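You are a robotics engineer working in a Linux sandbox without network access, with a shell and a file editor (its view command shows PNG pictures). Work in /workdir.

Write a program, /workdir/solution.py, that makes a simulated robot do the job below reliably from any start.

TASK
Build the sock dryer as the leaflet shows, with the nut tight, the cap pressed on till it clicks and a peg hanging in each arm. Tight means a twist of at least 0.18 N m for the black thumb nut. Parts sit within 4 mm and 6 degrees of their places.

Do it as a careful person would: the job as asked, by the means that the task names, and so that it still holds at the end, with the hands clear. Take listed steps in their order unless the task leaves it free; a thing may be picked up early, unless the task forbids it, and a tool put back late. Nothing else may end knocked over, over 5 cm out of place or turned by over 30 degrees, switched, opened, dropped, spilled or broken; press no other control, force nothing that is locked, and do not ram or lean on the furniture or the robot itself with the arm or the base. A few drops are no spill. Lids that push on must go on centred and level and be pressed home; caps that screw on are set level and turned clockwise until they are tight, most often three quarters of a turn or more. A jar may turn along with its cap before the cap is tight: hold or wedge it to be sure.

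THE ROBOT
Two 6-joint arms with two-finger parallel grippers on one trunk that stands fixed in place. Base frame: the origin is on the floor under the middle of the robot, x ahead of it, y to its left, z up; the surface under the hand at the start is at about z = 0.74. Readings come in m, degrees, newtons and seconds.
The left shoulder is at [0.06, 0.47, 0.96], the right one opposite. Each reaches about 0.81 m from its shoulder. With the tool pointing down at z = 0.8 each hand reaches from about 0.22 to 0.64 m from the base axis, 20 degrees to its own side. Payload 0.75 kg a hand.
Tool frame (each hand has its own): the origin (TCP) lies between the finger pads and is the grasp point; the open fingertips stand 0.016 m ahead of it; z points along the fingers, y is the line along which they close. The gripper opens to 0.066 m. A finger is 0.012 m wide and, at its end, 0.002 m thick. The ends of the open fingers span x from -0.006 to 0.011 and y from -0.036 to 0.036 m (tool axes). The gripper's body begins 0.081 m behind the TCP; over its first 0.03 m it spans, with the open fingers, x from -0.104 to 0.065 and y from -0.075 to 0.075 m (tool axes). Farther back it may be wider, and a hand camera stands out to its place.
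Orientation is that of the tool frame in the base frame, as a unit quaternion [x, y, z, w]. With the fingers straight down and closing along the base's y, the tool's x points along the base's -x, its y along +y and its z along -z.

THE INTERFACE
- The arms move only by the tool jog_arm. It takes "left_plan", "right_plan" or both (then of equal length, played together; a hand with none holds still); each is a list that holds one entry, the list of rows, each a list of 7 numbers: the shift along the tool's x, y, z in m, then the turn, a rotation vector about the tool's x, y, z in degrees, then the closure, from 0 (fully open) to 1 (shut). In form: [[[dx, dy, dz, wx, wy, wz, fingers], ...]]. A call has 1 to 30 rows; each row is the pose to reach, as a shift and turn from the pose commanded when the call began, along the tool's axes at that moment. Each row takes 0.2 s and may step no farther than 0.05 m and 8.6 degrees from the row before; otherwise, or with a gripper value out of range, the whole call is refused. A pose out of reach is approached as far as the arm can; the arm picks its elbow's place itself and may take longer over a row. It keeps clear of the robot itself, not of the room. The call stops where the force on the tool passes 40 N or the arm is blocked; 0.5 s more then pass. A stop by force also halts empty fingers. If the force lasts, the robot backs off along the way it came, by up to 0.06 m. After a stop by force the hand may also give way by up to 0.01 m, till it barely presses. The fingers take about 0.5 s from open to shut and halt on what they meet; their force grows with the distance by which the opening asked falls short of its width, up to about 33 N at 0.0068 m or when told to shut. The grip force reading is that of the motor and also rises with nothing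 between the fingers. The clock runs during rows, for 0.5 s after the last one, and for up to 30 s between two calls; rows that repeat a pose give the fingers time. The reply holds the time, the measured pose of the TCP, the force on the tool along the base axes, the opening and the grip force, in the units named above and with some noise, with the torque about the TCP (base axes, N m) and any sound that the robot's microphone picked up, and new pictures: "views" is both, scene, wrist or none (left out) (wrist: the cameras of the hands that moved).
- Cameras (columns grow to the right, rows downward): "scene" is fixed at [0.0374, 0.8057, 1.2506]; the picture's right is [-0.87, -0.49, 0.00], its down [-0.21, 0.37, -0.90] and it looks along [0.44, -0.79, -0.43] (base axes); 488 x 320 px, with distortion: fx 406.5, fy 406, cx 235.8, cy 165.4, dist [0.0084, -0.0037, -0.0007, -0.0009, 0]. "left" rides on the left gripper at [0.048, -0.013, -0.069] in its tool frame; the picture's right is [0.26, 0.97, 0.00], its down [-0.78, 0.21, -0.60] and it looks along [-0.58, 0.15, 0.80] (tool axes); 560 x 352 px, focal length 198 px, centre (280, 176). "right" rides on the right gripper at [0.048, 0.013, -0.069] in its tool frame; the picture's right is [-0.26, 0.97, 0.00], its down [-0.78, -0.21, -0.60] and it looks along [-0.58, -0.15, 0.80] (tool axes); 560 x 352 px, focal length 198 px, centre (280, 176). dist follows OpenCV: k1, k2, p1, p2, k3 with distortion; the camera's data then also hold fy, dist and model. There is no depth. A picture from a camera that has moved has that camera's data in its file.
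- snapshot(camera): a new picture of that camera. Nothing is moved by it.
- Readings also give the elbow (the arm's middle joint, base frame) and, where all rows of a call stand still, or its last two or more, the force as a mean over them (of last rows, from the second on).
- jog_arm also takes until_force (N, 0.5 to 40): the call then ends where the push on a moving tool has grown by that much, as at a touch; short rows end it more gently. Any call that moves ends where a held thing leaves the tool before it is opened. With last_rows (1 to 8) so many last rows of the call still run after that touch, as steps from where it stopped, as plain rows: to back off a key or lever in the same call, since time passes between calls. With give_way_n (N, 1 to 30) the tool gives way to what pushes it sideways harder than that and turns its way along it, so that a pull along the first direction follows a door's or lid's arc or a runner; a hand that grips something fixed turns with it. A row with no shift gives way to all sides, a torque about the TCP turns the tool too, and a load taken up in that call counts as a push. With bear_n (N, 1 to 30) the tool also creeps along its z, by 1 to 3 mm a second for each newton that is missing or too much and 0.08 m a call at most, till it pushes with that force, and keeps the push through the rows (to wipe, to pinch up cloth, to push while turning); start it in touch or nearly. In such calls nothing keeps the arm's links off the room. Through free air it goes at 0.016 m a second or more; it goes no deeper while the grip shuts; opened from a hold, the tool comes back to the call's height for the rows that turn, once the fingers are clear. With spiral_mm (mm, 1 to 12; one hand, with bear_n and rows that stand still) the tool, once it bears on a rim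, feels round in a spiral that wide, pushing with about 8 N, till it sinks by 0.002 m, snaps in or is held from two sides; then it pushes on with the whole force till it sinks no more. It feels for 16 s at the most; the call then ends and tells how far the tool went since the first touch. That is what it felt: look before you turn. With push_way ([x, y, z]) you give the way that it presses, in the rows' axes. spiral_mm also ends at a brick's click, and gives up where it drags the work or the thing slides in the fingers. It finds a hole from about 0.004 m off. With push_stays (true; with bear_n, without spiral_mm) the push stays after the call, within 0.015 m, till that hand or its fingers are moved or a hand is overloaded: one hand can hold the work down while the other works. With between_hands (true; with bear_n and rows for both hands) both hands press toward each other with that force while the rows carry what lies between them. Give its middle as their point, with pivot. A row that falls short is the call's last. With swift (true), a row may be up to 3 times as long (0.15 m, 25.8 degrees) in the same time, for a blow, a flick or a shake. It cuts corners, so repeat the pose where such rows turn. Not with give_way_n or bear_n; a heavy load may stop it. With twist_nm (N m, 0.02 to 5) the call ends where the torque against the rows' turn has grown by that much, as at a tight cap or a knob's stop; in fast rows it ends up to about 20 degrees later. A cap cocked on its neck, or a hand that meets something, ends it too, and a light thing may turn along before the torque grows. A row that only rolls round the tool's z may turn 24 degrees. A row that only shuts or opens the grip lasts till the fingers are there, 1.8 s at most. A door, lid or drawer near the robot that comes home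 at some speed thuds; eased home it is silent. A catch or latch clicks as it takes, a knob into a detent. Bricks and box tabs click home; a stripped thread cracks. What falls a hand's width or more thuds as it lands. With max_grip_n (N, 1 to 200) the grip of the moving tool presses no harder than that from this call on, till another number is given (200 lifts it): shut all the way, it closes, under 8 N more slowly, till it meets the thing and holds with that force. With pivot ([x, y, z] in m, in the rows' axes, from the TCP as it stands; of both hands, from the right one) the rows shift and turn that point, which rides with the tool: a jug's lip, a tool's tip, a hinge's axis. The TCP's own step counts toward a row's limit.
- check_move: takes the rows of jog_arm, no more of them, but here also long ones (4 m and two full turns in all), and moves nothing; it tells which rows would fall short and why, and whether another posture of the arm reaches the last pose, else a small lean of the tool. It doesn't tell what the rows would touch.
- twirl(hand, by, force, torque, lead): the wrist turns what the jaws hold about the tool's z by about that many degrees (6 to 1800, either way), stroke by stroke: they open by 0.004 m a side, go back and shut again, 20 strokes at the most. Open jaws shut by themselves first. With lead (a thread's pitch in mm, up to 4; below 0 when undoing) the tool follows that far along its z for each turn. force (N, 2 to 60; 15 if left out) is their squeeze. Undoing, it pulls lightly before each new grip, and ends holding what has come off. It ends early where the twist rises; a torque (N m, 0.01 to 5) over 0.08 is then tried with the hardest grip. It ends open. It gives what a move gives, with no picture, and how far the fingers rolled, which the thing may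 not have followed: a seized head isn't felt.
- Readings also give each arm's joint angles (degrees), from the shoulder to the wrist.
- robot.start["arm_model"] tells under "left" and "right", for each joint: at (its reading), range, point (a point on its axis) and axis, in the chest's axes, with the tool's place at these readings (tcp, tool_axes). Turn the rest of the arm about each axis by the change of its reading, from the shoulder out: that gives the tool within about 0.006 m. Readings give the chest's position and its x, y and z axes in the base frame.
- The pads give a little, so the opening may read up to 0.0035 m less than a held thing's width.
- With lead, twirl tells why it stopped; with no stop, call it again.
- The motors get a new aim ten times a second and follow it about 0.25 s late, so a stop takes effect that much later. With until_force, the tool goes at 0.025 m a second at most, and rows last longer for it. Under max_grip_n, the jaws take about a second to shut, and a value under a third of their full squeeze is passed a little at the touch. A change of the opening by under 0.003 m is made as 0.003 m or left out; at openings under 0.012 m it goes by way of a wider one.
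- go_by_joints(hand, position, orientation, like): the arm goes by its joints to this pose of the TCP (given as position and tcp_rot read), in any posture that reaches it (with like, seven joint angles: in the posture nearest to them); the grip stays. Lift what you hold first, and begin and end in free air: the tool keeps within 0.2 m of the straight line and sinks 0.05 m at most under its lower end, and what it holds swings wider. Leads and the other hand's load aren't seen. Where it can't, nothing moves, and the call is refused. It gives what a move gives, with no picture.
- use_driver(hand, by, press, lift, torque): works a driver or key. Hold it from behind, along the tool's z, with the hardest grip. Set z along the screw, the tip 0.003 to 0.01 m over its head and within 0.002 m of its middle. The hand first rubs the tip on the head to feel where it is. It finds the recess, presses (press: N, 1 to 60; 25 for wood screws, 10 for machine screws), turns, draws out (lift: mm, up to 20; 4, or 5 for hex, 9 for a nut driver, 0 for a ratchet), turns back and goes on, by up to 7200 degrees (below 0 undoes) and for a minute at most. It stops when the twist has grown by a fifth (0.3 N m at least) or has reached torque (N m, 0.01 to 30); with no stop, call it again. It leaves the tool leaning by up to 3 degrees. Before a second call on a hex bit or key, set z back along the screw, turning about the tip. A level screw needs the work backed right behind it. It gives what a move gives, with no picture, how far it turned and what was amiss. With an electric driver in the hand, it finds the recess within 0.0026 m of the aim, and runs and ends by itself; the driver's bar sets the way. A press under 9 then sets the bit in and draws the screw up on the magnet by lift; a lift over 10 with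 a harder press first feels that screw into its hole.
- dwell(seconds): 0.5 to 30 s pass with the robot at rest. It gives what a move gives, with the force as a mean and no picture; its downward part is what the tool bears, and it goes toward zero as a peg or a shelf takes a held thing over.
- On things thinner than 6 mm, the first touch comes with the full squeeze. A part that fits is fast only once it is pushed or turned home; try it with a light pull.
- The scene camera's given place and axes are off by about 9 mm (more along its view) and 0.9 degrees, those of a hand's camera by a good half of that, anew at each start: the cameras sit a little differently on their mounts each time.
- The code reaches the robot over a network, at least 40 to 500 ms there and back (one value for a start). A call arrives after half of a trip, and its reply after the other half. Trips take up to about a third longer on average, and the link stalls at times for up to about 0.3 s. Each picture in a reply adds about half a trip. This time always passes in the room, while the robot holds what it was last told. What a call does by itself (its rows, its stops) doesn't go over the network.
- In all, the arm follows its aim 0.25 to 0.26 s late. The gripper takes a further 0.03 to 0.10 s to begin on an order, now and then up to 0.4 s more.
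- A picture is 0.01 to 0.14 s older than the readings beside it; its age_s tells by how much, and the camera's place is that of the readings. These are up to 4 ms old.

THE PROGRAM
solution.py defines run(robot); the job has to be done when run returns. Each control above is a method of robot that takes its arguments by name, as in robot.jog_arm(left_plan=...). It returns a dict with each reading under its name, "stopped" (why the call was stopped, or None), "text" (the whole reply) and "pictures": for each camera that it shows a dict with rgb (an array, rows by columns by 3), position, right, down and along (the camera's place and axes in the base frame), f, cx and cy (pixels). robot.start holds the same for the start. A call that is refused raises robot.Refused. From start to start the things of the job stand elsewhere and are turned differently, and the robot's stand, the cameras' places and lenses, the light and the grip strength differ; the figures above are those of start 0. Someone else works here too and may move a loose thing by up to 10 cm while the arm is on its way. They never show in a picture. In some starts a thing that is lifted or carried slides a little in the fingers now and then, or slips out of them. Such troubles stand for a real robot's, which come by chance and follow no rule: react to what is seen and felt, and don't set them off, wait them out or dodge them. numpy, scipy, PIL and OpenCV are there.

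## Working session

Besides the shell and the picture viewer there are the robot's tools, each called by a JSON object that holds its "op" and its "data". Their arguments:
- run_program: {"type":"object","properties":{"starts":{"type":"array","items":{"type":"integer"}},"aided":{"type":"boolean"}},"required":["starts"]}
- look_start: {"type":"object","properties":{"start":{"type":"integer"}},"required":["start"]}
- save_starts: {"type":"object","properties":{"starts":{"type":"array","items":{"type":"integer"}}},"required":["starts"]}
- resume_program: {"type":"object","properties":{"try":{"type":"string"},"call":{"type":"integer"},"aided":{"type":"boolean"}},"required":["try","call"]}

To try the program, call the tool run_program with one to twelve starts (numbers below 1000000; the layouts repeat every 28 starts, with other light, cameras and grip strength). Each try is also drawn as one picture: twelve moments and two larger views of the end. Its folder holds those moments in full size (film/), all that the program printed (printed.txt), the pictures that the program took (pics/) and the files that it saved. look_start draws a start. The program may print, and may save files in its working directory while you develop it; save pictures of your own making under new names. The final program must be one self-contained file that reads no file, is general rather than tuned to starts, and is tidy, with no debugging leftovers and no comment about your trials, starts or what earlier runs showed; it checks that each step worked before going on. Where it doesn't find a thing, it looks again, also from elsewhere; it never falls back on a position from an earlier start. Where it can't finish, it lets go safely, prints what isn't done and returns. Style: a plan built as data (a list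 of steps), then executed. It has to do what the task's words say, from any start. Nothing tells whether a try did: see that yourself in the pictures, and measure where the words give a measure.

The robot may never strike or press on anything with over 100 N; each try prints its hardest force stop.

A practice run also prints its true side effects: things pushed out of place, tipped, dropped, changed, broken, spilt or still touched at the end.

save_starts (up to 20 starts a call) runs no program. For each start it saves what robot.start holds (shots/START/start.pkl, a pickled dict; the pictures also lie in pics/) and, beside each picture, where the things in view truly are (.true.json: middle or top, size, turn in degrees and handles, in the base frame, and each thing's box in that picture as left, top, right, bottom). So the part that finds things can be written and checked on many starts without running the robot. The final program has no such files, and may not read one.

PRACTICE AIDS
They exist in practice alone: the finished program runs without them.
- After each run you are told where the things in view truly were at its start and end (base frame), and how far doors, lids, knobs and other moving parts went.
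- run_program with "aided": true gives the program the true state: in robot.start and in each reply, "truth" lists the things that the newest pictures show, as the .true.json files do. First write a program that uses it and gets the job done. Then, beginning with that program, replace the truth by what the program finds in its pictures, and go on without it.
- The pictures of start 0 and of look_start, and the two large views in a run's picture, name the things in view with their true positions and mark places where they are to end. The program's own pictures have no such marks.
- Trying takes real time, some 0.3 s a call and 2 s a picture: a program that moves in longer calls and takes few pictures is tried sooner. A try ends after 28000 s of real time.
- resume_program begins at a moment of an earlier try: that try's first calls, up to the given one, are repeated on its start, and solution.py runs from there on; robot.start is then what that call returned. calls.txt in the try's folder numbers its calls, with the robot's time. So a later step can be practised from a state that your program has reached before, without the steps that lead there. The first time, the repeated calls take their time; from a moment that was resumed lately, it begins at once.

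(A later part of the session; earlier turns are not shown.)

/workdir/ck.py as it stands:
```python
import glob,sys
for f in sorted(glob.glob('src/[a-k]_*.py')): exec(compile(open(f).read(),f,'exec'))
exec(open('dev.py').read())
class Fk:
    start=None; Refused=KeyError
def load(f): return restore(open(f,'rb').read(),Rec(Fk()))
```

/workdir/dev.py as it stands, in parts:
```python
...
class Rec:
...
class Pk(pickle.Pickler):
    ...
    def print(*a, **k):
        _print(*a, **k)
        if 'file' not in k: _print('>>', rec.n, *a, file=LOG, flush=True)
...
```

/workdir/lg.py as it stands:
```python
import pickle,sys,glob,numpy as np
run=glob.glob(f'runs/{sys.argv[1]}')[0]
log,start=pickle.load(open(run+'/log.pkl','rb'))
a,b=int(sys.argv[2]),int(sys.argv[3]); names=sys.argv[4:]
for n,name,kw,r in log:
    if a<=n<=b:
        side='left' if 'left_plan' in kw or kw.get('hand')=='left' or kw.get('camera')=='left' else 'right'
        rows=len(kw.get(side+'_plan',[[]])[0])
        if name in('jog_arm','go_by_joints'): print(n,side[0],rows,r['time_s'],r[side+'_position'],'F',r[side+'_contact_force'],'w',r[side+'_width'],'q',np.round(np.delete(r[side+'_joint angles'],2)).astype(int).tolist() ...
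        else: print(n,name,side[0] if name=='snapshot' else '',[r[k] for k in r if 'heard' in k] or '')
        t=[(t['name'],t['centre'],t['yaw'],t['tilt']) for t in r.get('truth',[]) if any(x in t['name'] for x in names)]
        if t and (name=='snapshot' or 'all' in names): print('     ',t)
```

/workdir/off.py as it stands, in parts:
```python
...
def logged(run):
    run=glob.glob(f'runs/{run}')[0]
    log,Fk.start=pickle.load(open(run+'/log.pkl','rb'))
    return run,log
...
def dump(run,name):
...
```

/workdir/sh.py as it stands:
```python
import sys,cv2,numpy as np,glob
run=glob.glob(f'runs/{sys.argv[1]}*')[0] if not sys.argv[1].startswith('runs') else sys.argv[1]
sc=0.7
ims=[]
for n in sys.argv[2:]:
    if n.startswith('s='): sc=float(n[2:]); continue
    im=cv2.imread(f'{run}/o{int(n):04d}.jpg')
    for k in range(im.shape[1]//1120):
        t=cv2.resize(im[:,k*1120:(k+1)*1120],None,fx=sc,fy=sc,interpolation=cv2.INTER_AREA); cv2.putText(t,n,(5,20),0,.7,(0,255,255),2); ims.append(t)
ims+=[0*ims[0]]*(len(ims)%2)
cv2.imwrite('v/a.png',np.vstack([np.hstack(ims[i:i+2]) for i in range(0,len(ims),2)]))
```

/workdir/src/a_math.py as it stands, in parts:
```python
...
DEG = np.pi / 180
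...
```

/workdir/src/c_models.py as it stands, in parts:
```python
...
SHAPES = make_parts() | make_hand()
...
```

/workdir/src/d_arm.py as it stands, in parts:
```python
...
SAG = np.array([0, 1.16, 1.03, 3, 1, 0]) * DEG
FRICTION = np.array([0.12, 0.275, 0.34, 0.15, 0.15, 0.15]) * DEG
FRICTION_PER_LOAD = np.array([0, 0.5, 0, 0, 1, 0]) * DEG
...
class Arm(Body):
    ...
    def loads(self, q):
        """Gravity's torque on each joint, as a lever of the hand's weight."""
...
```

```bash
cd /workdir && for s in 17 26 13 22; do echo "=== $s"; grep -v "wind" runs/027_start$s/trace.txt | cut -c1-210 | head -64; done
```

```text
=== 17
   gather 83 24 dish:0.86 hub:0.97 disc:0.93 arm:0.83 arm:0.82 arm:0.82 arm:0.77 arm:0.77 arm:0.69 sleeve:0.83 sleeve:0.72 nut:0.92 cap:0.80 missing []
   gather 83 24 missing []
CK 00 call 83 t 134 22:11:54
   pick 1.7s right {} skew 0 w 0.017 0.033 part [ 0.36  -0.234  0.76 ] pad [0.    0.    0.001] z [-0.38 -0.32 -0.87] q [42. 48. 78. -3. 85.  2.]
   sight 86 cap 0.72 [-0.3  0.  -0.5  0.8  0.7  0.6] stand 0.67 [1.4 0.4 0.1] r 0.9 0.2s
   take 91 right True 0.017 0.0168 [-0.2  0.5  0.7  0.1  0.3 -0.1]
   from_hand 0.0s right (0, (array([  46.,   38.,   54.,  -22.,   65., -140.]), np.float64(0.968)))
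   sight 98 cap 0.83 [-0.4  0.   1.4  1.4  0.2 -0.3] stand 0.81 [-0.1  0.7  0.7] r 0.7 l 1.3 0.2s
   sight 105 cap 0.75 [ 0.  -0.1  0.5 -0.3  1.3 -0.1] stand 0.77 [-0.4 -0.1  0.1] r 0.4 l 0.4 0.3s
   rub 113 0.4 [ 3.1  1.1 14.3] [ 2.6 -4.4 14.3]
   rub 115 1.2 [ 2.6 -4.4 14.3] [-0.7 -2.1  8.2]
   lower 118 True [ 0.2 -0.3 17.5] [1.1 0.2 6.7]
   sight 121 cap 0.78 [-1.1  2.1 -0.5  0.2 -0.4 -0.2] stand 0.86 [-0.8 -0.9  0.7] r 0.5 l 1.0 0.4s
   NOTE 122 heard snap
   STOP 127 jog_arm stopped in row 4 (right hand): the held thing left the tool; the commanded pose is now the measured one
>> 127 cap: the cap slipped out of the right hand
   sight 140 cap 0.69 [-1.  -0.8  4.4  0.3 -1.  -0.9] stand 0.86 [-0.9 -0.4 -0. ] l 0.8 r 0.5 0.2s
   accept False [-0.  -0.2  4.3] 1.0 0.69
   sight 154  stand 0.92 [-1.2 -0.4 -0.4] r 0.9 0.1s
   sight 154  stand 0.68 [-1.9  0.2  0.2] l 0.3 0.0s
   sight 154  stand 0.83 [-2.2  0.3  0.1] r 0.6 0.0s
   sight 154  stand 0.90 [-1.3 -0.1  0.6] r 0.3 0.1s
   gather 154 4 missing ['cap']
   sight 200  stand 0.79 [-2.2  1.4  0.7] l 0.3 0.1s
   sight 200  stand 0.00 [-2.2  1.4  0.7] l 0.4 0.0s
   sight 200  stand 0.00 [-2.2  1.4  0.7] l 0.5 0.1s
   sight 200  stand 0.00 [-2.2  1.4  0.7] l 0.4 0.1s
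   sight 200  stand 0.00 [-2.2  1.4  0.7] l 0.4 0.1s
   sight 200  stand 0.00 [-2.2  1.4  0.7] l 0.4 0.1s
   sight 200  stand 0.00 [-2.2  1.4  0.7] l 0.4 0.1s
   sight 200  stand 0.00 [-2.2  1.4  0.7] l 0.5 0.1s
   sight 200  stand 0.72 [-2.2  0.   0.6] r 1.0 0.1s
   sight 200  stand 0.00 [-2.2  0.   0.6] r 0.3 0.0s
   sight 200  stand 0.00 [-2.2  0.   0.6] r 0.3 0.0s
   sight 200  stand 0.00 [-2.2  0.   0.6] r 1.4 0.0s
   sight 200  stand 0.39 [-1.6  0.   0.4] r 0.7 0.1s
   sight 200  stand 0.00 [-1.6  0.   0.4] r 0.8 0.1s
   gather 200 18 cap:0.63@[ 0.815 -0.337  0.748] up -0.2 missing []
>> 200 cap: no cap can be taken
   sight 244  stand 0.80 [-1.9  1.2  0.8] l 0.2 0.1s
   sight 244  stand 0.00 [-1.9  1.2  0.8] l 0.2 0.0s
   sight 244  stand 0.00 [-1.9  1.2  0.8] l 0.7 0.0s
   sight 244  stand 0.00 [-1.9  1.2  0.8] l 0.3 0.1s
   sight 244  stand 0.82 [-1.4  1.9  1.1] l 0.3 0.1s
   sight 244  stand 0.71 [-1.1  0.4  1.9] l 0.5 0.1s
   sight 244  stand 0.00 [-1.1  0.4  1.9] l 0.1 0.1s
   sight 244  stand 0.00 [-1.1  0.4  1.9] l 0.2 0.1s
   sight 244  stand 0.81 [-1.3  1.4  1.8] r 0.9 0.1s
   sight 244  stand 0.00 [-1.3  1.4  1.8] r 0.8 0.0s
   sight 244  stand 0.00 [-1.3  1.4  1.8] r 0.9 0.0s
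   sight 244  stand 0.00 [-1.3  1.4  1.8] r 0.9 0.1s
   sight 244  stand 0.90 [-0.9  0.1  0.4] r 0.3 0.1s
   sight 244  stand 0.00 [-0.9  0.1  0.4] r 0.6 0.1s
   gather 244 14 missing ['cap']
   sight 279  stand 0.82 [-2.4  1.2  1.3] l 0.9 0.1s
   sight 279  stand 0.83 [-1.3  1.3  1.7] l 0.3 0.1s
   sight 279  stand 0.86 [-0.9  1.9  2.2] l 0.3 0.1s
   sight 279  stand 0.68 [-0.8  3.   2.3] l 0.3 0.1s
   sight 279  stand 0.00 [-0.8  3.   2.3] l 0.3 0.0s
   sight 279  stand 0.00 [-0.8  3.   2.3] l 0.7 0.0s
   sight 279  stand 0.00 [-0.8  3.   2.3] r 0.0 0.0s
   sight 279  stand 0.00 [-0.8  3.   2.3] r 0.1 0.0s
   sight 279  stand 0.00 [-0.8  3.   2.3] r 1.2 0.0s
   sight 279  stand 0.86 [-0.8  1.2  0.6] r 0.3 0.1s
=== 26
   gather 82 24 dish:0.74 hub:0.96 disc:0.84 arm:0.89 arm:0.86 arm:0.81 arm:0.81 arm:0.82 arm:0.62 sleeve:0.79 sleeve:0.76 nut:0.86 cap:0.83 missing []
   gather 82 24 missing []
CK 00 call 82 t 133 22:11:45
   pick 0.5s left {} skew 0 w 0.017 0.033 part [ 0.441 -0.05   0.759] pad [-0.     0.     0.001] z [ 0.15 -0.77 -0.62] q [-43.  57.  69. -75.  30. 100.]
   sight 86 cap 0.70 [-1.5 -1.2  0.1  0.4 -2.2  2.8] stand 0.56 [-0.   0.2 -0.1] l 1.6 0.2s
   take 91 left True 0.017 0.0168 [-0.7 -0.4 -0.1 -0.  -0.2 -0.4]
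   from_hand 0.0s left (0, (array([-40.,  41.,  56.,  -0.,  35.,   2.]), np.float64(0.968)))
   sight 97 cap 0.83 [ 1.6  1.6 -0.2 -3.3  5.  -0.4] stand 0.78 [ 0.7  0.3 -0.2] l 0.3 r 1.1 0.1s
   sight 103 cap 0.78 [ 1.  -0.   0.5 -0.1 -0.2 -0.1] stand 0.78 [ 1.4 -0.9 -0.2] l 1.0 r 0.5 0.4s
   rub 110 0.4 [ 1.4 -0.3 13.7] [0.7 0.4 9.3]
   lower 114 True [-1.3  0.3 14.8] [ 0.5 -1.2  6.7]
   sight 117 cap 0.82 [0.  0.4 0.2 1.2 0.5 3.1] stand 0.82 [ 1.4 -1.4 -0.2] l 0.7 r 0.6 0.2s
   NOTE 119 heard snap
>> 124 cap: the cap does not click
   from_hand 0.0s left (0, (array([-36.,  40.,  63., -33.,  29.,  41.]), np.float64(0.968)))
   sight 131 cap 0.39 [ -0.3  -0.2  -0.2 179.8   0.    3.2] stand 0.77 [-3.8 15.3 -4.3] l 0.9 r 0.6 0.7s
   sight 135 cap 0.53 [ -1.9   0.4  -4.6  -7.8 -10.9   2.2] stand 0.79 [-6.5 16.3 -3.1] l 0.8 r 1.9 0.3s
   sight 139 cap 0.52 [ 0.5 -1.9  0.3 -1.2 -4.8  0. ] stand 0.81 [-5.1 15.2 -3.9] l 1.0 r 0.6 0.3s
   STOP 142 jog_arm stopped in row 6 (left hand): the force on the tool passed its limit at 40 N (the readings are from after the stop); the commanded pose is now the measured one
>> 142 cap: the cap slipped out of the left hand
   sight 152 cap 0.76 [-2.4  0.8  5.4  0.5 -0.3  1.4] stand 0.86 [-3.2 12.9 -3.2] l 3.1 r 2.4 0.2s
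   accept False [-0.3  0.5  5.3] 0.7 0.76
   pick 3.2s left {} skew 0 w 0.017 0.033 part [0.567 0.025 0.974] pad [-0.     0.    -0.002] z [ 0.73 -0.67  0.15] q [-38.  45.  83.   6. -45.  -2.]
   sight 156 cap 0.58 [-2.9  1.8  0.1  0.4  1.1  0.8] stand 0.31 [-2.5 12.4 -3.1] l 0.3 0.2s
   take 162 left True 0.017 0.0168 [-0.5 -0.7 -0.2  0.2 -0.   0.1]
   from_hand 0.0s left (0, (array([-38.,  47.,  82.,   6., -46.,  -3.]), np.float64(0.968)))
   sight 168 cap 0.56 [ 3.3  1.9 -2.3 -3.3 -1.7 -3.4] stand 0.82 [-1.8 13.  -2.7] l 1.0 r 0.6 0.3s
   sight 172 cap 0.54 [-1.1 -2.1  1.1 -2.5 -6.5  0.1] stand 0.81 [-1.4 12.4 -2.7] l 0.9 r 0.7 0.3s
   sight 176 cap 0.74 [-0.2 -0.7  0.4  6.5  7.5 -3.4] stand 0.79 [-0.9 12.3 -3.5] l 0.4 r 0.5 0.3s
   sight 183 cap 0.67 [ 0.6 -1.   0.1  0.7 -0.6  0. ] stand 0.80 [ 0.2 11.7 -3.7] l 1.0 r 0.8 0.3s
   sight 190 cap 0.74 [ 0.4 -1.   0.2  0.6 -0.4  0.1] stand 0.81 [ 0.9 10.1 -3. ] l 0.9 r 0.5 0.3s
   sight 197 cap 0.69 [ 1.2 -1.   1.   3.4  2.3  0.5] stand 0.78 [ 1.7  9.9 -2. ] l 1.8 r 0.6 0.3s
   lower 203 True [-0.7 -0.9  7.4] [-1.  -1.8  7.5]
   sight 206 cap 0.69 [-0.2 -0.  -0.8  2.9  4.  -0.1] stand 0.84 [ 1.4  9.3 -2.7] l 0.3 r 0.7 0.3s
>> 213 cap: the cap does not click
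>> 213 False
CK 14 call 213 t 369 22:16:21
   STOP 217 jog_arm stopped in row 12 (left hand): the force on the tool passed its limit at 47 N (the readings are from after the stop); the commanded pose is now the measured one
>> 217 x: the left arm was stopped
   STOP 219 jog_arm stopped in row 9 (left hand): the force on the tool passed its limit at 43 N (the readings are from after the stop); the commanded pose is now the measured one
   NOTE 219 heard pop
>> 219 x: the left arm was stopped
   sight 223 cap 0.60 [-7.1  3.  -2.6 -1.3  4.3  1.7] stand 0.35 [-73.3 -92.2  -6.4] l 3.2 r 3.3 1.8s
   STOP 226 jog_arm stopped in row 15 (left hand): the force on the tool passed its limit at 44 N (the readings are from after the stop); the commanded pose is now the measured one
>> 226 the left arm was stopped
>> 226 True
   STOP 228 jog_arm stopped in row 7 (left hand): the force on the tool passed its limit at 43 N (the readings are from after the stop); the commanded pose is now the measured one
>> 228 clear: the left arm was stopped
   STOP 230 jog_arm stopped in row 5 (left hand): the force on the tool passed its limit at 49 N (the readings are from after the stop); the commanded pose is now the measured one
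>> 230 clear: the left arm was stopped
   STOP 232 jog_arm stopped in row 10 (left hand): the force on the tool passed its limit at 40 N (the readings are from after the stop); the commanded pose is now the measured one
>> 232 clear: the left arm was stopped
   STOP 234 jog_arm stopped in row 8 (left hand): the force on the tool passed its limit at 43 N (the readings are from after the stop); the commanded pose is now the measured one
>> 234 clear: the left arm was stopped
   STOP 236 jog_arm stopped in row 15 (left hand): the force on the tool passed its limit at 41 N (the readings are from after the stop); the commanded pose is now the measured one
>> 236 clear: the left arm was stopped
   STOP 238 jog_arm stopped in row 15 (left hand): the force on the tool passed its limit at 40 N (the readings are from after the stop); the commanded pose is now the measured one
>> 238 clear: the left arm was stopped
   STOP 240 jog_arm stopped in row 10 (left hand): the force on the tool passed its limit at 40 N (the readings are from after the stop); the commanded pose is now the measured one
>> 240 clear: the left arm was stopped
   STOP 242 jog_arm stopped in row 17 (left hand): the force on the tool passed its limit at 40 N (the readings are from after the stop); the commanded pose is now the measured one
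>> 242 clear: the left arm was stopped
   STOP 244 jog_arm stopped in row 12 (left hand): the force on the tool passed its limit at 40 N (the readings are from after the stop); the commanded pose is now the measured one
>> 244 clear: the left arm was stopped
=== 13
   gather 82 24 dish:0.84 hub:0.98 disc:0.88 arm:0.92 arm:0.87 arm:0.86 arm:0.88 arm:0.87 arm:0.73 sleeve:0.90 sleeve:0.84 nut:0.82 cap:0.84 missing []
   gather 82 24 missing []
CK 00 call 82 t 145 22:11:51
   pick 1.3s left {} skew 0 w 0.017 0.033 part [ 0.433 -0.046  0.759] pad [0.    0.    0.001] z [ 0.07 -0.66 -0.75] q [-47.  53.  72. -51.  30.  77.]
   sight 86 cap 0.83 [-1.3 -0.2  0.   0.3 -1.4 -0.8] stand 0.64 [-0.3  0.8  0.4] l 0.6 0.1s
   take 91 left True 0.017 0.017 [-0.6 -0.2  0.1  0.  -0.1 -0.1]
   from_hand 0.0s left (0, (array([-44.,  37.,  59.,   5.,  45.,  -6.]), np.float64(0.968)))
   sight 97 cap 0.79 [ 1.7  0.4 -0.1 -0.   3.8  0.1] stand 0.84 [-0.1  1.1 -0.1] l 0.6 r 0.8 0.4s
   sight 101 cap 0.78 [ 0.  -0.1 -0.3 -0.2 -0.  -0.2] stand 0.90 [-0.1  0.9 -0.4] l 0.9 r 0.9 0.2s
   lower 106 True [ 0.2 -0.6 17.1] [ 0.8 -0.2  5.1]
   sight 109 cap 0.80 [-0.  -0.3  0.2  0.6 -0.5 -0.1] stand 0.91 [ 0.1  0.9 -0.5] l 0.4 r 0.6 0.1s
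   NOTE 110 heard snap
>> 116 cap: the cap does not click
   from_hand 0.0s left (0, (array([-44.,  34.,  65.,   5.,  38.,  -6.]), np.float64(0.968)))
   sight 123 cap 0.75 [ 2.6  0.1  2.   0.4 -2.4  0.1] stand 0.89 [0.1 0.4 0.1] l 1.2 r 1.2 0.3s
   sight 130 cap 0.79 [ 0.4 -0.6  0.1  0.  -1.   0.1] stand 0.82 [-2.9 -0.6  0.5] l 0.5 r 0.3 0.3s
   sight 137 cap 0.83 [ 0.3  0.  -0.   0.6 -0.9  0.1] stand 0.80 [-4.  -1.1  0.9] l 0.3 r 0.7 0.3s
   sight 144 cap 0.85 [-0.6 -0.3  0.   0.1 -0.7  0. ] stand 0.74 [-8.6 -0.4 -0.4] l 0.4 r 1.3 0.1s
   sight 151 cap 0.79 [ 0.   0.1 -0.2  0.7 -1.1 -2.4] stand 0.75 [-12.2  -1.1  -1.9] l 0.4 r 0.5 0.2s
   sight 158 cap 0.83 [-0.1 -0.3  0.   0.6 -0.8  0.1] stand 0.76 [-17.2  -1.   -3.6] l 0.5 r 0.5 0.2s
   lower 163 True [-2.8  1.9  5.8] [-3.1  1.5  5.6]
   sight 166 cap 0.78 [ 0.6  0.4 -0.6 -1.2 -1.9  0.3] stand 0.80 [-19.2  -1.6  -6.4] l 0.3 r 1.1 0.4s
>> 173 cap: the cap does not click
   from_hand 0.0s left (0, (array([-43.,  35.,  60.,  -4.,  51.,   3.]), np.float64(0.968)))
   sight 180 cap 0.82 [ 1.2  0.2  3.5 -1.3 -2.2  0.1] stand 0.58 [-21.    3.3  -6.7] l 1.0 r 0.5 0.4s
   sight 187 cap 0.79 [ 0.5  0.2 -0.9 -0.6 -1.6  0. ] stand 0.86 [-23.2   4.9 -10. ] l 0.4 r 0.4 0.2s
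   sight 194 cap 0.78 [ 0.8 -0.1 -0.6  0.2 -0.6  0.3] stand 0.86 [-22.3   4.5 -13.9] l 1.4 r 1.0 0.3s
   sight 201 cap 0.80 [-0.3  0.3  0.2  0.2 -0.1 -0.2] stand 0.87 [-24.8   6.4 -18.1] l 0.6 r 0.8 0.2s
   sight 208 cap 0.76 [-1.   0.3  0.6 -0.3 -1.7  2. ] stand 0.88 [-27.5   9.  -22.9] l 0.5 r 0.7 0.4s
   sight 215 cap 0.76 [ 0.1 -0.1 -0.5 -0.3  0.5 -0.3] stand 0.89 [-29.1  11.  -25.7] l 0.9 r 0.1 0.4s
   lower 220 True [-0.3  0.4  4.8] [-1.5  0.1  4.5]
   sight 223 cap 0.81 [ 0.3 -0.2 -0.2 -0.3  0.2 -0.6] stand 0.88 [-28.9  12.3 -26.6] l 0.3 r 0.5 0.4s
>> 230 cap: the cap does not click
>> 230 False
CK 14 call 230 t 391 22:17:29
   STOP 233 jog_arm stopped in row 11 (left hand): the force on the tool passed its limit at 40 N (the readings are from after the stop); the commanded pose is now the measured one
>> 233 x: the cap slipped out of the left hand
   pick 0.1s left {} skew 30 w 0.0129 0.05 part [0.699 0.277 0.749] pad [ 0.015 -0.     0.01 ] z [ 0.3  -0.31 -0.9 ] q [ -11.   67.   39.  -17.   54. -127.]
   STOP 236 jog_arm stopped in row 8 (left hand): the arm was blocked (hand on something outside); the commanded pose is now the measured one
   NOTE 236 heard pop, thud
>> 236 far: the left arm was stopped
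   pick 0.1s left {} skew 30 w 0.0129 0.05 part [0.699 0.277 0.749] pad [ 0.015 -0.     0.01 ] z [ 0.3  -0.31 -0.9 ] q [ -11.   67.   39.  -17.   54. -127.]
   sight 241 arm 0.56 [0.1 1.4 0.  0.9 0.1 2.3] stand 0.00 [-28.9  12.3 -26.6] l 0.6 0.3s
   take 249 left True 0.0129 0.0129 [-0.5  0.6 -0.5 -0.2 -0.4 -0.2]
   STOP 251 jog_arm stopped in row 18 (right hand): the force on the tool passed its limit at 40 N (the readings are from after the stop); the commanded pose is now the measured one
>> 251 far: the right arm was stopped
   sight 257 arm 0.89 [ 1.7  0.9 -0.2 -0.9  0.2 -7.5] stand 0.77 [ -24.8 -111.4  -30. ] l 1.5 r 1.0 0.8s
>> 261 the arm needs a new grip
   sight 276  stand 0.76 [ -26.1 -109.1  -23.9] l 1.3 0.1s
   sight 276  stand 0.80 [ -26.  -108.8  -20.4] l 1.4 0.1s
   sight 276  stand 0.77 [ -26.2 -109.5  -20.4] l 0.8 0.0s
   sight 276  stand 0.00 [ -26.2 -109.5  -20.4] r 1.3 0.1s
   gather 276 4 arm:0.75@[0.38  0.065 0.758] up -0.0 missing ['cap']
>> 276 True
=== 22
   gather 82 24 dish:0.83 hub:0.95 disc:0.94 arm:0.96 arm:0.92 arm:0.86 arm:0.95 arm:0.88 arm:0.75 sleeve:0.82 sleeve:0.75 nut:0.89 cap:0.82 missing []
   gather 82 24 missing []
CK 00 call 82 t 129 22:11:38
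   pick 3.4s right {} skew 0 w 0.017 0.033 part [ 0.35  -0.337  0.759] pad [ 0.    -0.     0.001] z [ 0.3   0.68 -0.67] q [  5.  27. 147. -70. -46.   8.]
   sight 85 cap 0.79 [ 0.3 -0.2  0.3 -1.  -3.  -0.9] stand 0.71 [ 0.1 -0.4  0.4] r 2.3 0.4s
   take 90 right True 0.017 0.0168 [ 0.2 -0.5  0.7  0.   0.1  0.2]
   from_hand 0.0s right (0, (array([ 45.,  38.,  63.,   6.,  29., -11.]), np.float64(0.968)))
   sight 96 cap 0.80 [-0.4 -1.   0.2  1.2  3.1 -0. ] stand 0.70 [0.5 0.4 0.6] r 1.3 l 0.3 0.4s
   sight 100 cap 0.77 [ 0.2  0.3  0.1 -0.8 -1.   0.1] stand 0.67 [0.7 0.6 0.8] r 0.3 l 0.3 0.4s
   lower 109 True [ 0.4  0.5 16.7] [0.7 0.5 6.7]
   sight 112 cap 0.82 [-0.1 -0.1 -0.7  0.4  0.4  0.3] stand 0.78 [0.8 0.6 0.6] r 0.9 l 0.6 0.4s
   NOTE 114 heard snap
>> 119 cap: the cap does not click
   from_hand 0.0s right (0, (array([ 42.,  38.,  64.,  27.,  30., -37.]), np.float64(0.968)))
   STOP 122 jog_arm stopped in row 5 (right hand): the arm was blocked; the commanded pose is now the measured one
>> 122 cap: the right arm was stopped
   from_hand 0.0s right (0, (array([ 42.,  38.,  63.,  27.,  30., -37.]), np.float64(0.968)))
   STOP 124 jog_arm stopped in row 7 (right hand): the held thing left the tool; the commanded pose is now the measured one
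>> 124 cap: the cap slipped out of the right hand
>> 124 False
CK 14 call 124 t 228 22:13:07
   pick 0.5s left {} skew 15 w 0.0129 0.039 part [0.585 0.178 0.759] pad [ 0.041 -0.009  0.01 ] z [ 0.02  0.08 -1.  ] q [ -26.   53.   58.    4.   68. -111.]
   sight 130 arm 0.86 [-1.6 -2.4  0.   1.   0.2 -2.4] stand 0.00 [0.8 0.6 0.6] l 0.1 0.1s
   take 138 left False 0.0129 0.0 [-0.7  4.5  5.3 -0.6 -0.2  0.1]
>> 138 far: the arm is not between the fingers
   pick 1.1s left {} skew 15 w 0.0092 0.036 part [0.717 0.336 0.757] pad [-0.04 -0.    0.01] z [ 0.28 -0.42 -0.87] q [   2.   65.   46.  -32.   55. -106.]
   sight 144 arm 0.87 [ 0.3 -0.1  0.  -0.6  0.2 -0.1] stand 0.00 [0.8 0.6 0.6] l 0.7 0.1s
   take 152 left True 0.0092 0.0078 [-4.5  3.6  1.7 -0.7 -0.4 -0.3]
   sight 156 arm 0.84 [ 2.1  0.3  0.6  1.4  3.7 -0.9] stand 0.67 [-7.8  4.   0.7] l 0.5 r 0.7 0.1s
>> 160 the arm needs a new grip
   sight 176  stand 0.75 [-8.6  4.5  2.9] r 0.5 0.1s
   sight 176  stand 0.74 [-8.7  4.9  4.6] r 1.3 0.1s
   sight 176  stand 0.89 [-9.7  4.6  4.2] r 0.7 0.1s
   sight 176  stand 0.72 [-10.    5.    4.2] r 0.8 0.1s
   gather 176 4 arm:0.87@[ 0.42  -0.072  0.766] up -1.0 missing ['arm', 'cap']
>> 176 True
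```

```bash
cd /workdir && python3 lg.py 027_start13 102 116 cap all | cut -c1-200; python3 lg.py 027_start17 116 127 cap all | cut -c1-200;  python3 lg.py 027_start22 128 152 | cut -c1-200; python3 sh.py 027_start22 130 144
```

```text
102 l 2 211.1 [0.5324, 0.0231, 0.9963] F [4.6, -3.2, 0.2] w 0.017 q [45, 34, 63, -6, 40, 6]  
103 l 3 212.4 [0.5318, 0.0235, 0.9916] F [-1.2, -0.7, -0.2] w 0.017 q [45, 34, 64, -6, 39, 6]  
104 l 3 213.7 [0.532, 0.0233, 0.9882] F [0.0, -0.2, 1.6] w 0.017 q [45, 34, 64, -6, 39, 6]  
105 l 3 215.1 [0.5326, 0.0235, 0.9843] F [-0.6, 1.6, 3.1] w 0.017 q [45, 34, 65, -6, 38, 6]  
106 l 3 216.5 [0.5328, 0.0235, 0.9842] F [-1.2, 1.3, 1.0] w 0.017 q [45, 34, 65, -6, 38, 6]  
107 dwell  
108 snapshot l 
109 snapshot r 
110 l 6 220.5 [0.5324, 0.0238, 0.9831] F [2.5, -2.2, 6.5] w 0.017 q [44, 34, 65, -6, 38, 6]  ['snap']
111 l 5 222.2 [0.5324, 0.0238, 0.9831] F [1.3, -1.0, 12.2] w 0.017 q [44, 34, 65, -6, 38, 6]  
112 l 5 224.0 [0.5325, 0.0239, 0.9831] F [2.0, -1.3, 16.9] w 0.017 q [44, 34, 65, -6, 38, 6]  
113 l 5 225.7 [0.5325, 0.024, 0.983] F [0.2, -0.4, 22.3] w 0.017 q [44, 34, 65, -6, 38, 7]  
114 l 5 227.5 [0.5325, 0.0244, 0.9826] F [4.8, -4.3, 23.6] w 0.017 q [44, 34, 65, -6, 38, 6]  
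115 l 5 229.2 [0.5318, 0.0247, 0.9809] F [5.4, -5.0, 27.6] w 0.0172 q [44, 34, 65, -6, 38, 6]  
116 l 14 232.8 [0.5314, 0.0246, 0.9806] F [1.6, -1.3, -1.3] w 0.017 q [44, 34, 65, -6, 38, 6]  
116 r 3 224.9 [0.5279, -0.0806, 0.9805] F [3.1, 4.4, 2.3] w 0.0168 q [46, 36, 58, -20, 62, -140]  
117 r 3 226.1 [0.5284, -0.0802, 0.9803] F [-0.6, -0.7, 5.9] w 0.0168 q [46, 36, 58, -20, 62, -140]  
118 r 3 227.3 [0.5286, -0.0802, 0.9804] F [-0.2, 2.1, 3.0] w 0.0168 q [46, 36, 58, -20, 62, -140]  
119 dwell  
120 snapshot r 
121 snapshot l 
122 r 5 230.6 [0.5282, -0.0807, 0.9791] F [0.9, 1.4, 9.3] w 0.0167 q [45, 36, 58, -20, 62, -140]  ['snap']
123 r 4 232.0 [0.5281, -0.0809, 0.9792] F [2.5, 0.8, 9.0] w 0.0167 q [45, 36, 58, -20, 62, -140]  
124 r 4 233.4 [0.5282, -0.0809, 0.9791] F [3.0, 1.8, 15.0] w 0.0167 q [45, 36, 58, -20, 62, -140]  
125 r 4 234.7 [0.5278, -0.0811, 0.978] F [3.2, 1.6, 19.6] w 0.0168 q [45, 36, 58, -19, 62, -140]  
126 r 4 236.1 [0.5275, -0.081, 0.976] F [3.3, 2.6, 24.5] w 0.0168 q [45, 36, 58, -19, 61, -140]  
127 r 4 238.3 [0.5106, -0.0872, 0.9175] F [0.6, 0.4, 0.5] w 0.0 q [46, 39, 61, -17, 63, -140] stopped in row 4 (right hand): the held thing left the tool; the commanded pose is now the measured one 
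128 l 16 238.2 [0.568, 0.2311, 0.8343] F [-4.1, 1.3, 0.3] w 0.066 q [27, 50, 54, -4, 76, 111]  
129 dwell  
130 snapshot l 
131 l 1 240.5 [0.5697, 0.2302, 0.834] F [1.4, -1.3, 1.1] w 0.039 q [27, 50, 54, -4, 75, 111]  
132 l 4 241.9 [0.5689, 0.2304, 0.8138] F [-3.2, 1.7, 1.2] w 0.039 q [27, 54, 50, -6, 77, 112]  
133 l 2 242.8 [0.5689, 0.231, 0.8137] F [2.5, -2.0, -1.4] w 0.039 q [27, 54, 50, -6, 77, 112]  
134 l 5 244.4 [0.5708, 0.2362, 0.7887] F [1.2, -1.2, 0.5] w 0.039 q [26, 56, 52, -6, 73, 112]  
135 l 2 245.4 [0.5703, 0.2354, 0.7899] F [-1.9, 0.0, -1.4] w 0.039 q [27, 56, 52, -6, 74, 112]  
136 l 2 246.4 [0.5705, 0.2353, 0.7909] F [-0.8, 0.4, -2.1] w 0.039 q [27, 56, 52, -6, 74, 112]  
137 l 1 247.5 [0.571, 0.2347, 0.7914] F [4.0, -3.0, -0.6] w 0.0 q [27, 55, 52, -6, 74, 112]  
138 dwell  
139 l 1 249.4 [0.5712, 0.2351, 0.7919] F [-0.5, 0.0, 0.0] w 0.012 q [27, 55, 52, -6, 74, 112]  
140 l 7 251.4 [0.5714, 0.2279, 0.8379] F [4.2, -2.7, 0.2] w 0.012 q [27, 51, 52, -4, 76, 111]  
141 l 1 252.6 [0.5699, 0.2279, 0.8391] F [-1.3, 1.0, -2.5] w 0.0658 q [27, 51, 52, -4, 77, 111]  
142 l 14 257.2 [0.69, 0.4201, 0.8081] F [-0.4, 0.1, 1.3] w 0.0658 q [-4, 57, 52, 32, 57, 106]  
143 dwell  
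144 snapshot l 
145 l 1 259.4 [0.6895, 0.4203, 0.8066] F [0.6, 0.1, 0.7] w 0.0358 q [-3, 57, 52, 32, 57, 107]  
146 l 5 261.0 [0.697, 0.4123, 0.7828] F [-5.3, -0.1, 1.1] w 0.0358 q [-3, 62, 47, 32, 57, 107]  
147 l 2 262.0 [0.6967, 0.4114, 0.7834] F [4.4, 1.2, -2.0] w 0.0358 q [-3, 62, 47, 32, 57, 107]  
148 l 5 263.6 [0.7023, 0.4054, 0.7601] F [-5.8, -0.5, 1.0] w 0.0358 q [-2, 66, 44, 32, 56, 107]  
149 l 2 264.6 [0.7013, 0.4042, 0.7592] F [6.4, 1.3, -1.5] w 0.0358 q [-2, 66, 44, 32, 56, 107]  
150 l 2 265.6 [0.7013, 0.4043, 0.7594] F [2.0, -0.9, -1.3] w 0.0358 q [-2, 66, 44, 32, 56, 107]  
151 l 1 266.6 [0.7018, 0.4043, 0.7599] F [5.9, 0.3, -0.5] w 0.0078 q [-2, 66, 44, 32, 56, 107]  
152 dwell  
```

```bash
cd /workdir && export OMP_NUM_THREADS=1 OPENBLAS_NUM_THREADS=1 && cat > t40.py <<'E'
from off import *
d,log=logged('027_start22')
for n,name,kw,r in log:
    if (131<=n<=137 or 145<=n<=151) and name=='jog_arm': print(n,np.round(np.array(kw['left_plan'][0][-1])*[1000,1000,1000,1,1,1,1],2),r['left_joint angles'])
for k in ('s0130','s0144','s0223'):
  try:
    b,P,part,a=dump('027_start22',k); arm=b.arms[0]; print(np.round(arm.bias/DEG,2),arm.slack,np.round(arm.errors[6:18]/DEG,1), np.round((arm.command-arm.q+SAG*arm.loads(arm.q))/DEG,2))
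  except Exception as e: print(e)
E
python3 t40.py; grep -h "take" runs/026*/trace.txt | awk '{print $3,$7,$8,$9,$10}' | head -70 | column -c 200
```

```text
131 [ 0.   0.   0.  -0.   0.  -0.   0.4] [26.7, 50.4, 0.0, 53.6, -4.3, 75.3, 111.4]
132 [ 2.58 -0.24 20.85 -1.89 -2.17  0.35  0.4 ] [27.2, 54.1, 0.0, 50.5, -5.7, 77.2, 112.0]
133 [ -3.67  -2.24 -13.04   1.18   0.78  -0.14   0.4 ] [27.1, 54.1, 0.0, 50.5, -5.6, 77.4, 111.8]
134 [-1.35  3.72 39.52 -1.18 -0.58 -0.3   0.4 ] [26.5, 55.5, 0.0, 52.5, -5.5, 73.4, 111.9]
135 [  2.54  -3.99 -17.29   1.71   0.44   0.18   0.4 ] [26.6, 55.5, 0.0, 52.3, -5.7, 73.7, 111.9]
136 [ 0.19  0.07 -0.01 -0.01  0.02 -0.03  0.4 ] [26.6, 55.5, 0.0, 52.2, -5.7, 73.9, 111.9]
137 [-0.  0.  0.  0. -0.  0.  1.] [26.7, 55.4, 0.0, 52.4, -5.7, 73.6, 112.0]
145 [ 0.    0.    0.   -0.   -0.   -0.    0.46] [-3.4, 57.0, 0.0, 51.7, 31.5, 56.9, 106.7]
146 [ 1.02 -0.89 23.7  -0.29  0.51  0.23  0.46] [-2.7, 61.6, 0.0, 47.4, 31.8, 56.7, 106.8]
147 [  7.55  -2.59 -13.66   0.61   0.56   0.45   0.46] [-2.7, 61.6, 0.0, 47.3, 32.0, 57.0, 106.7]
148 [-12.76   2.85  37.52  -0.54  -0.47  -0.49   0.46] [-2.1, 65.8, 0.0, 43.5, 32.2, 56.2, 106.8]
149 [  9.1   -2.73 -12.54   0.87   0.31   0.69   0.46] [-1.9, 65.6, 0.0, 44.0, 31.9, 55.9, 107.1]
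150 [-0.85 -1.02 -1.   -0.05  0.23  0.    0.46] [-1.9, 65.6, 0.0, 44.0, 31.9, 55.9, 107.1]
151 [ 0. -0.  0.  0. -0.  0.  1.] [-1.9, 65.5, 0.0, 44.0, 31.9, 55.9, 107.0]
[0. 0. 0. 0. 0. 0.] [-1.  1. -1.  1. -1. -1.] [-0.  -0.3 -0.3  1.   1.2 -0.3  0.   0.1  0.   0.   0.2  0. ] [ 0.28 -0.22  2.31  0.05 -1.45  0.05]
[ 0.18 -0.5   0.5  -0.01 -0.5   0.03] [ 1.  1.  1. -1. -1. -1.] [-0.  -0.3 -0.3  1.   1.2 -0.3  0.   0.1  0.   0.   0.3  0. ] [ 0.32  0.38  1.73 -0.13 -0.79  0.36]
[Errno 2] No such file or directory: 'runs/027_start22/s0223.pkl'bash: column: command not found
```

```bash
cd /workdir && export OMP_NUM_THREADS=1 OPENBLAS_NUM_THREADS=1 && cat > t40.py <<'E'
from off import *
for run,lo,hi,side in (('027_start22',119,127,'left'),('027_start17',125,130,'left'),('027_start26',140,146,'right'),('026_start0',965,970,'right')):
  d,log=logged(run)
  for n,name,kw,r in log:
    if lo<=n<=hi and side+'_position' in r: print(run,n,name,[k for k in kw if 'plan' in k],kw.get('hand'),r[side+'_position'],r[side+'_joint angles'],(r['stopped'] or '')[:60])
E
python3 t40.py
```

```text
027_start22 119 jog_arm ['right_plan'] None [0.5593, 0.0961, 0.9725] [29.3, 31.7, 0.0, 98.6, 141.4, 41.4, -16.4] 
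027_start22 120 jog_arm ['right_plan'] None [0.5593, 0.0961, 0.9723] [29.3, 31.7, 0.0, 98.5, 141.4, 41.4, -16.4] 
027_start22 121 jog_arm ['left_plan'] None [0.3015, 0.3658, 1.0715] [22.7, -19.0, 0.0, 107.5, 0.9, 90.3, 22.5] 
027_start22 122 jog_arm ['right_plan'] None [0.3013, 0.3659, 1.0713] [22.7, -19.0, 0.0, 107.5, 0.8, 90.3, 22.8] stopped in row 5 (right hand): the arm was blocked; the comm
027_start22 123 go_by_joints [] right [0.3013, 0.366, 1.0713] [22.7, -19.0, 0.0, 107.5, 0.8, 90.3, 22.8] 
027_start22 124 jog_arm ['right_plan'] None [0.3013, 0.3659, 1.0714] [22.7, -19.0, 0.0, 107.5, 0.8, 90.3, 22.8] stopped in row 7 (right hand): the held thing left the tool;
027_start22 125 go_by_joints [] right [0.3013, 0.3659, 1.0714] [22.7, -19.0, 0.0, 107.5, 0.8, 90.3, 22.8] 
027_start22 126 jog_arm ['right_plan'] None [0.3013, 0.3659, 1.0714] [22.7, -19.0, 0.0, 107.5, 0.8, 90.3, 22.8] 
027_start22 127 jog_arm ['right_plan'] None [0.3013, 0.3659, 1.0715] [22.7, -19.0, 0.0, 107.5, 0.8, 90.3, 22.8] 
027_start17 125 jog_arm ['right_plan'] None [0.582, -0.0259, 0.9451] [30.7, 63.1, 0.0, 41.8, 93.5, 53.4, 51.5] 
027_start17 126 jog_arm ['right_plan'] None [0.582, -0.026, 0.945] [30.7, 63.1, 0.0, 41.8, 93.5, 53.4, 51.5] 
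027_start17 127 jog_arm ['right_plan'] None [0.5816, -0.0263, 0.9449] [30.7, 63.1, 0.0, 41.7, 93.5, 53.4, 51.5] stopped in row 4 (right hand): the held thing left the tool;
027_start17 128 go_by_joints [] right [0.5816, -0.0262, 0.9449] [30.7, 63.1, 0.0, 41.7, 93.5, 53.4, 51.5] 
027_start17 129 jog_arm ['right_plan'] None [0.5816, -0.0263, 0.9449] [30.7, 63.1, 0.0, 41.7, 93.5, 53.4, 51.5] 
027_start17 130 jog_arm ['right_plan'] None [0.5817, -0.0262, 0.945] [30.7, 63.1, 0.0, 41.7, 93.5, 53.4, 51.5] 
027_start26 140 jog_arm ['left_plan'] None [0.4725, -0.0018, 1.0067] [60.1, 28.6, 0.0, 84.2, 96.0, -38.5, 37.0] 
027_start26 141 jog_arm ['right_plan'] None [0.3316, -0.3525, 1.0705] [22.5, -10.2, 0.0, 99.4, 1.4, 93.5, 23.3] 
027_start26 142 jog_arm ['left_plan'] None [0.3315, -0.3527, 1.0705] [22.5, -10.3, 0.0, 99.5, 1.4, 93.4, 23.3] stopped in row 6 (left hand): the force on the tool passed i
027_start26 143 go_by_joints [] left [0.3315, -0.3527, 1.0705] [22.5, -10.3, 0.0, 99.5, 1.4, 93.4, 23.3] 
027_start26 144 jog_arm ['left_plan'] None [0.3315, -0.3527, 1.0705] [22.5, -10.3, 0.0, 99.5, 1.4, 93.4, 23.3] 
027_start26 145 jog_arm ['left_plan'] None [0.3315, -0.3527, 1.0704] [22.5, -10.3, 0.0, 99.5, 1.4, 93.4, 23.3] 
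027_start26 146 jog_arm ['left_plan'] None [0.3315, -0.3527, 1.0703] [22.5, -10.3, 0.0, 99.5, 1.4, 93.4, 23.3] 
026_start0 965 jog_arm ['right_plan'] None [0.3109, -0.3493, 1.0713] [24.7, -14.4, 0.0, 103.3, 1.4, 92.4, 26.2] 
026_start0 966 jog_arm ['left_plan'] None [0.3102, -0.35, 1.0711] [24.7, -14.5, 0.0, 103.5, 1.3, 92.5, 26.2] 
026_start0 967 jog_arm ['left_plan'] None [0.3099, -0.3503, 1.0711] [24.7, -14.6, 0.0, 103.6, 1.3, 92.5, 26.2] 
026_start0 968 go_by_joints [] left [0.3093, -0.3506, 1.0712] [24.7, -14.7, 0.0, 103.6, 1.3, 92.5, 26.2] 
026_start0 969 jog_arm ['left_plan'] None [0.3092, -0.3506, 1.0713] [24.7, -14.7, 0.0, 103.6, 1.3, 92.5, 26.2] 
026_start0 970 dwell [] None [0.3092, -0.3507, 1.0713] [24.7, -14.7, 0.0, 103.6, 1.3, 92.5, 26.2] 
```

```bash
cd /workdir && export OMP_NUM_THREADS=1 OPENBLAS_NUM_THREADS=1 && cat > t40.py <<'E'
from off import *
def raw(f):
    u=pickle.Unpickler(open(f,'rb')); rec=Rec(Fk()); u.persistent_load=lambda i: rec if i[0]=='robot' else SHAPES[i[1]] if i[0]=='shape' else globals()[i[1]]
    return u.load()[0][0]
for run,lo,hi in (('027_start22',90,160),('027_start17',100,160),('027_start26',130,170),('026_start0',940,990),('026_start0',1330,1370)):
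  for f in sorted(glob.glob(f'runs/{run}/s0*.pkl')+glob.glob(f'runs/{run}/s1*.pkl')):
    n=int(f[-8:-4])
    if lo<=n<=hi:
        b=raw(f); print(run,n,*[(a.side[0],np.round((a.command-a.q+SAG*a.loads(a.q)-(FRICTION + FRICTION_PER_LOAD * abs(a.loads(a.q)))*a.slack-a.bias)/DEG,1).tolist()) for a in b.arms if a.command is not None])
E
python3 t40.py
```

```text
027_start22 96 ('l', [0.0, 0.2, -0.2, 0.2, 0.2, -0.1]) ('r', [-0.3, 0.1, -0.2, 0.5, 0.2, -0.5])
027_start22 100 ('l', [0.0, 0.2, -0.1, 0.2, 0.2, -0.1]) ('r', [-0.0, 0.1, -0.1, 0.1, 0.1, -0.2])
027_start22 112 ('l', [0.1, 0.1, 0.1, 0.3, 0.3, -0.1]) ('r', [0.1, -0.8, -0.2, 0.3, -0.1, -0.2])
027_start22 130 ('l', [0.4, -1.1, 2.7, -0.1, -1.3, 0.2]) ('r', [0.3, -0.5, 0.3, -0.0, -0.2, 0.0])
027_start22 144 ('l', [0.0, -0.0, 0.9, 0.0, -0.1, 0.5]) ('r', [0.3, -0.2, 0.1, -0.0, -0.2, 0.0])
027_start22 156 ('l', [0.0, -0.7, 1.9, -0.2, -0.5, 0.3]) ('r', [0.4, -0.1, 0.1, 0.0, -0.3, 0.0])
027_start17 105 ('l', [-0.1, -0.6, 1.4, -0.4, -0.1, 1.0]) ('r', [0.0, -0.0, 0.1, -0.1, -0.2, 0.1])
027_start17 121 ('l', [-0.0, -0.9, 1.5, -0.3, 0.0, 1.0]) ('r', [-0.1, -0.8, -0.4, -0.0, 0.3, -0.1])
027_start17 140 ('l', [-0.3, -0.1, 0.5, -0.1, -0.2, -0.5]) ('r', [-0.1, 0.4, -0.7, -0.2, 0.5, 0.0])
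027_start17 154 ('l', [-0.1, -0.5, 0.6, -0.1, -0.0, -0.1]) ('r', [0.3, 0.2, -0.4, -0.3, 0.4, 0.3])
027_start26 131 ('l', [-0.8, -3.2, -0.6, -0.6, -0.5, -0.1]) ('r', [0.2, -0.2, 0.5, 0.3, -0.3, -0.5])
027_start26 135 ('l', [-0.8, -3.1, -0.7, -0.6, -0.5, -0.1]) ('r', [0.1, -0.1, -0.1, -0.3, -0.3, 0.1])
027_start26 139 ('l', [-0.8, -3.1, -0.8, -0.6, -0.5, -0.1]) ('r', [-0.1, 0.7, -0.0, 0.4, -0.0, -0.6])
027_start26 152 ('l', [-0.2, 0.1, 0.1, 0.3, 0.3, 0.1]) ('r', [0.0, -1.0, 1.4, 0.2, -0.3, -0.7])
027_start26 156 ('l', [0.1, 0.3, -0.1, 0.3, -0.0, -0.2]) ('r', [-0.2, -0.5, 0.3, -0.2, 0.2, -0.4])
027_start26 168 ('l', [0.0, -1.1, -0.9, 0.1, -0.6, -0.1]) ('r', [0.1, -1.3, 2.0, -0.0, -0.9, -0.6])
026_start0 941 ('l', [-0.0, -0.2, 0.5, 0.1, -0.1, 0.0]) ('r', [0.0, 0.1, -0.0, 0.0, 0.0, 0.0])
026_start0 957 ('l', [0.1, -0.5, 0.5, 0.2, 0.0, 0.0]) ('r', [-0.1, -0.8, -0.2, 0.1, -0.1, 0.0])
026_start0 963 ('l', [0.1, -0.5, 0.5, 0.2, 0.0, 0.0]) ('r', [-0.0, -0.1, 0.2, 0.1, -0.1, -0.1])
026_start0 971 ('l', [-0.2, -0.1, 0.3, 0.1, -0.3, -0.0]) ('r', [0.1, 0.0, 0.2, -0.2, -0.3, -0.1])
026_start0 979 ('l', [-0.0, 1.6, 1.6, -1.5, 0.4, -0.4]) ('r', [-0.1, 0.1, -0.1, -0.1, -0.0, 0.0])
026_start0 1344 ('l', [-0.1, 0.1, 0.0, 0.1, -0.4, 0.0]) ('r', [0.2, -0.0, -0.2, -0.4, -0.1, 0.9])
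026_start0 1368 ('l', [-0.1, 0.1, 0.0, 0.1, -0.4, 0.0]) ('r', [-0.2, -0.0, 0.2, -0.5, -0.1, 0.0])
```

```bash
cd /workdir && ls pics v | head -60; ls runs | head -40 | tr '\n' ' '
```

```text
pics:

v:
a.png
b.png
002_start1 004_start0 005_start0 006_start0 007_start0 008_start0 009_start1 009_start2 010_start1 010_start2 010_start3 010_start4 011_start0 011_start19 011_start20 011_start22 011_start26 011_start7 012_start10 012_start11 012_start13 012_start16 012_start22 012_start23 012_start25 012_start26 012_start27 012_start7 013_start0 014_start0 015_start0 016_start0 017_start0 018_start0 019_start0 020_start0 021_start0 022_start0 023_start0 024_start0 
```

```bash
cd /workdir && ls runs/004_start0/pics runs/005_start0/pics runs/002_start1/pics | head -60; python3 - <<'E'
import glob,cv2,numpy as np
best=[]
for f in glob.glob('/workdir/runs/00[2-8]*/pics/*.png'):
    im=cv2.imread(f); best.append(((im.min(2)>190).mean(),f))
print(sorted(best)[::-1][:8])
E
```

```text
runs/002_start1/pics:
000_left.json
000_left.png
000_right.json
000_right.png
000_scene.json
000_scene.png

runs/004_start0/pics:
000_left.json
000_left.png
000_right.json
000_right.png
000_scene.json
000_scene.png
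001_right.json
001_right.png
002_right.json
002_right.png
003_right.json
003_right.png
005_right.json
005_right.png
006_right.json
006_right.png
007_right.json
007_right.png
008_right.json
008_right.png
010_right.json
010_right.png
011_right.json
011_right.png
011_scene.json
011_scene.png

runs/005_start0/pics:
000_left.json
000_left.png
000_right.json
000_right.png
000_scene.json
000_scene.png
002_right.json
002_right.png
003_right.json
003_right.png
004_right.json
004_right.png
006_right.json
006_right.png
007_right.json
007_right.png
008_right.json
008_right.png
009_right.json
009_right.png
010_right.json
010_right.png
012_right.json
[(np.float64(0.21846083603896105), '/workdir/runs/004_start0/pics/010_right.png'), (np.float64(0.19203530844155844), '/workdir/runs/004_start0/pics/008_right.png'), (np.float64(0.18069703733766235), '/workdir/runs/004_start0/pics/003_right.png'), (np.float64(0.1608512581168831), '/workdir/runs/004_start0/pics/006_right.png'), (np.float64(0.13625202922077922), '/workdir/runs/006_start0/pics/037_right.png'), (np.float64(0.13318790584415585), '/workdir/runs/004_start0/pics/007_right.png'), (np.float64(0.12400060876623377), '/workdir/runs/006_start0/pics/013_right.png'), (np.float64(0.1190239448051948), '/workdir/runs/006_start0/pics/010_right.png')]
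```

```bash
cd /workdir && python3 - <<'E'
import cv2,numpy as np
ims=[cv2.resize(cv2.imread(f'runs/004_start0/pics/{n}_right.png'),None,fx=1.7,fy=1.7,interpolation=cv2.INTER_CUBIC) for n in ('010','008')]
cv2.imwrite('v/a.png',np.hstack(ims))
E
```

```text
(no output)
```

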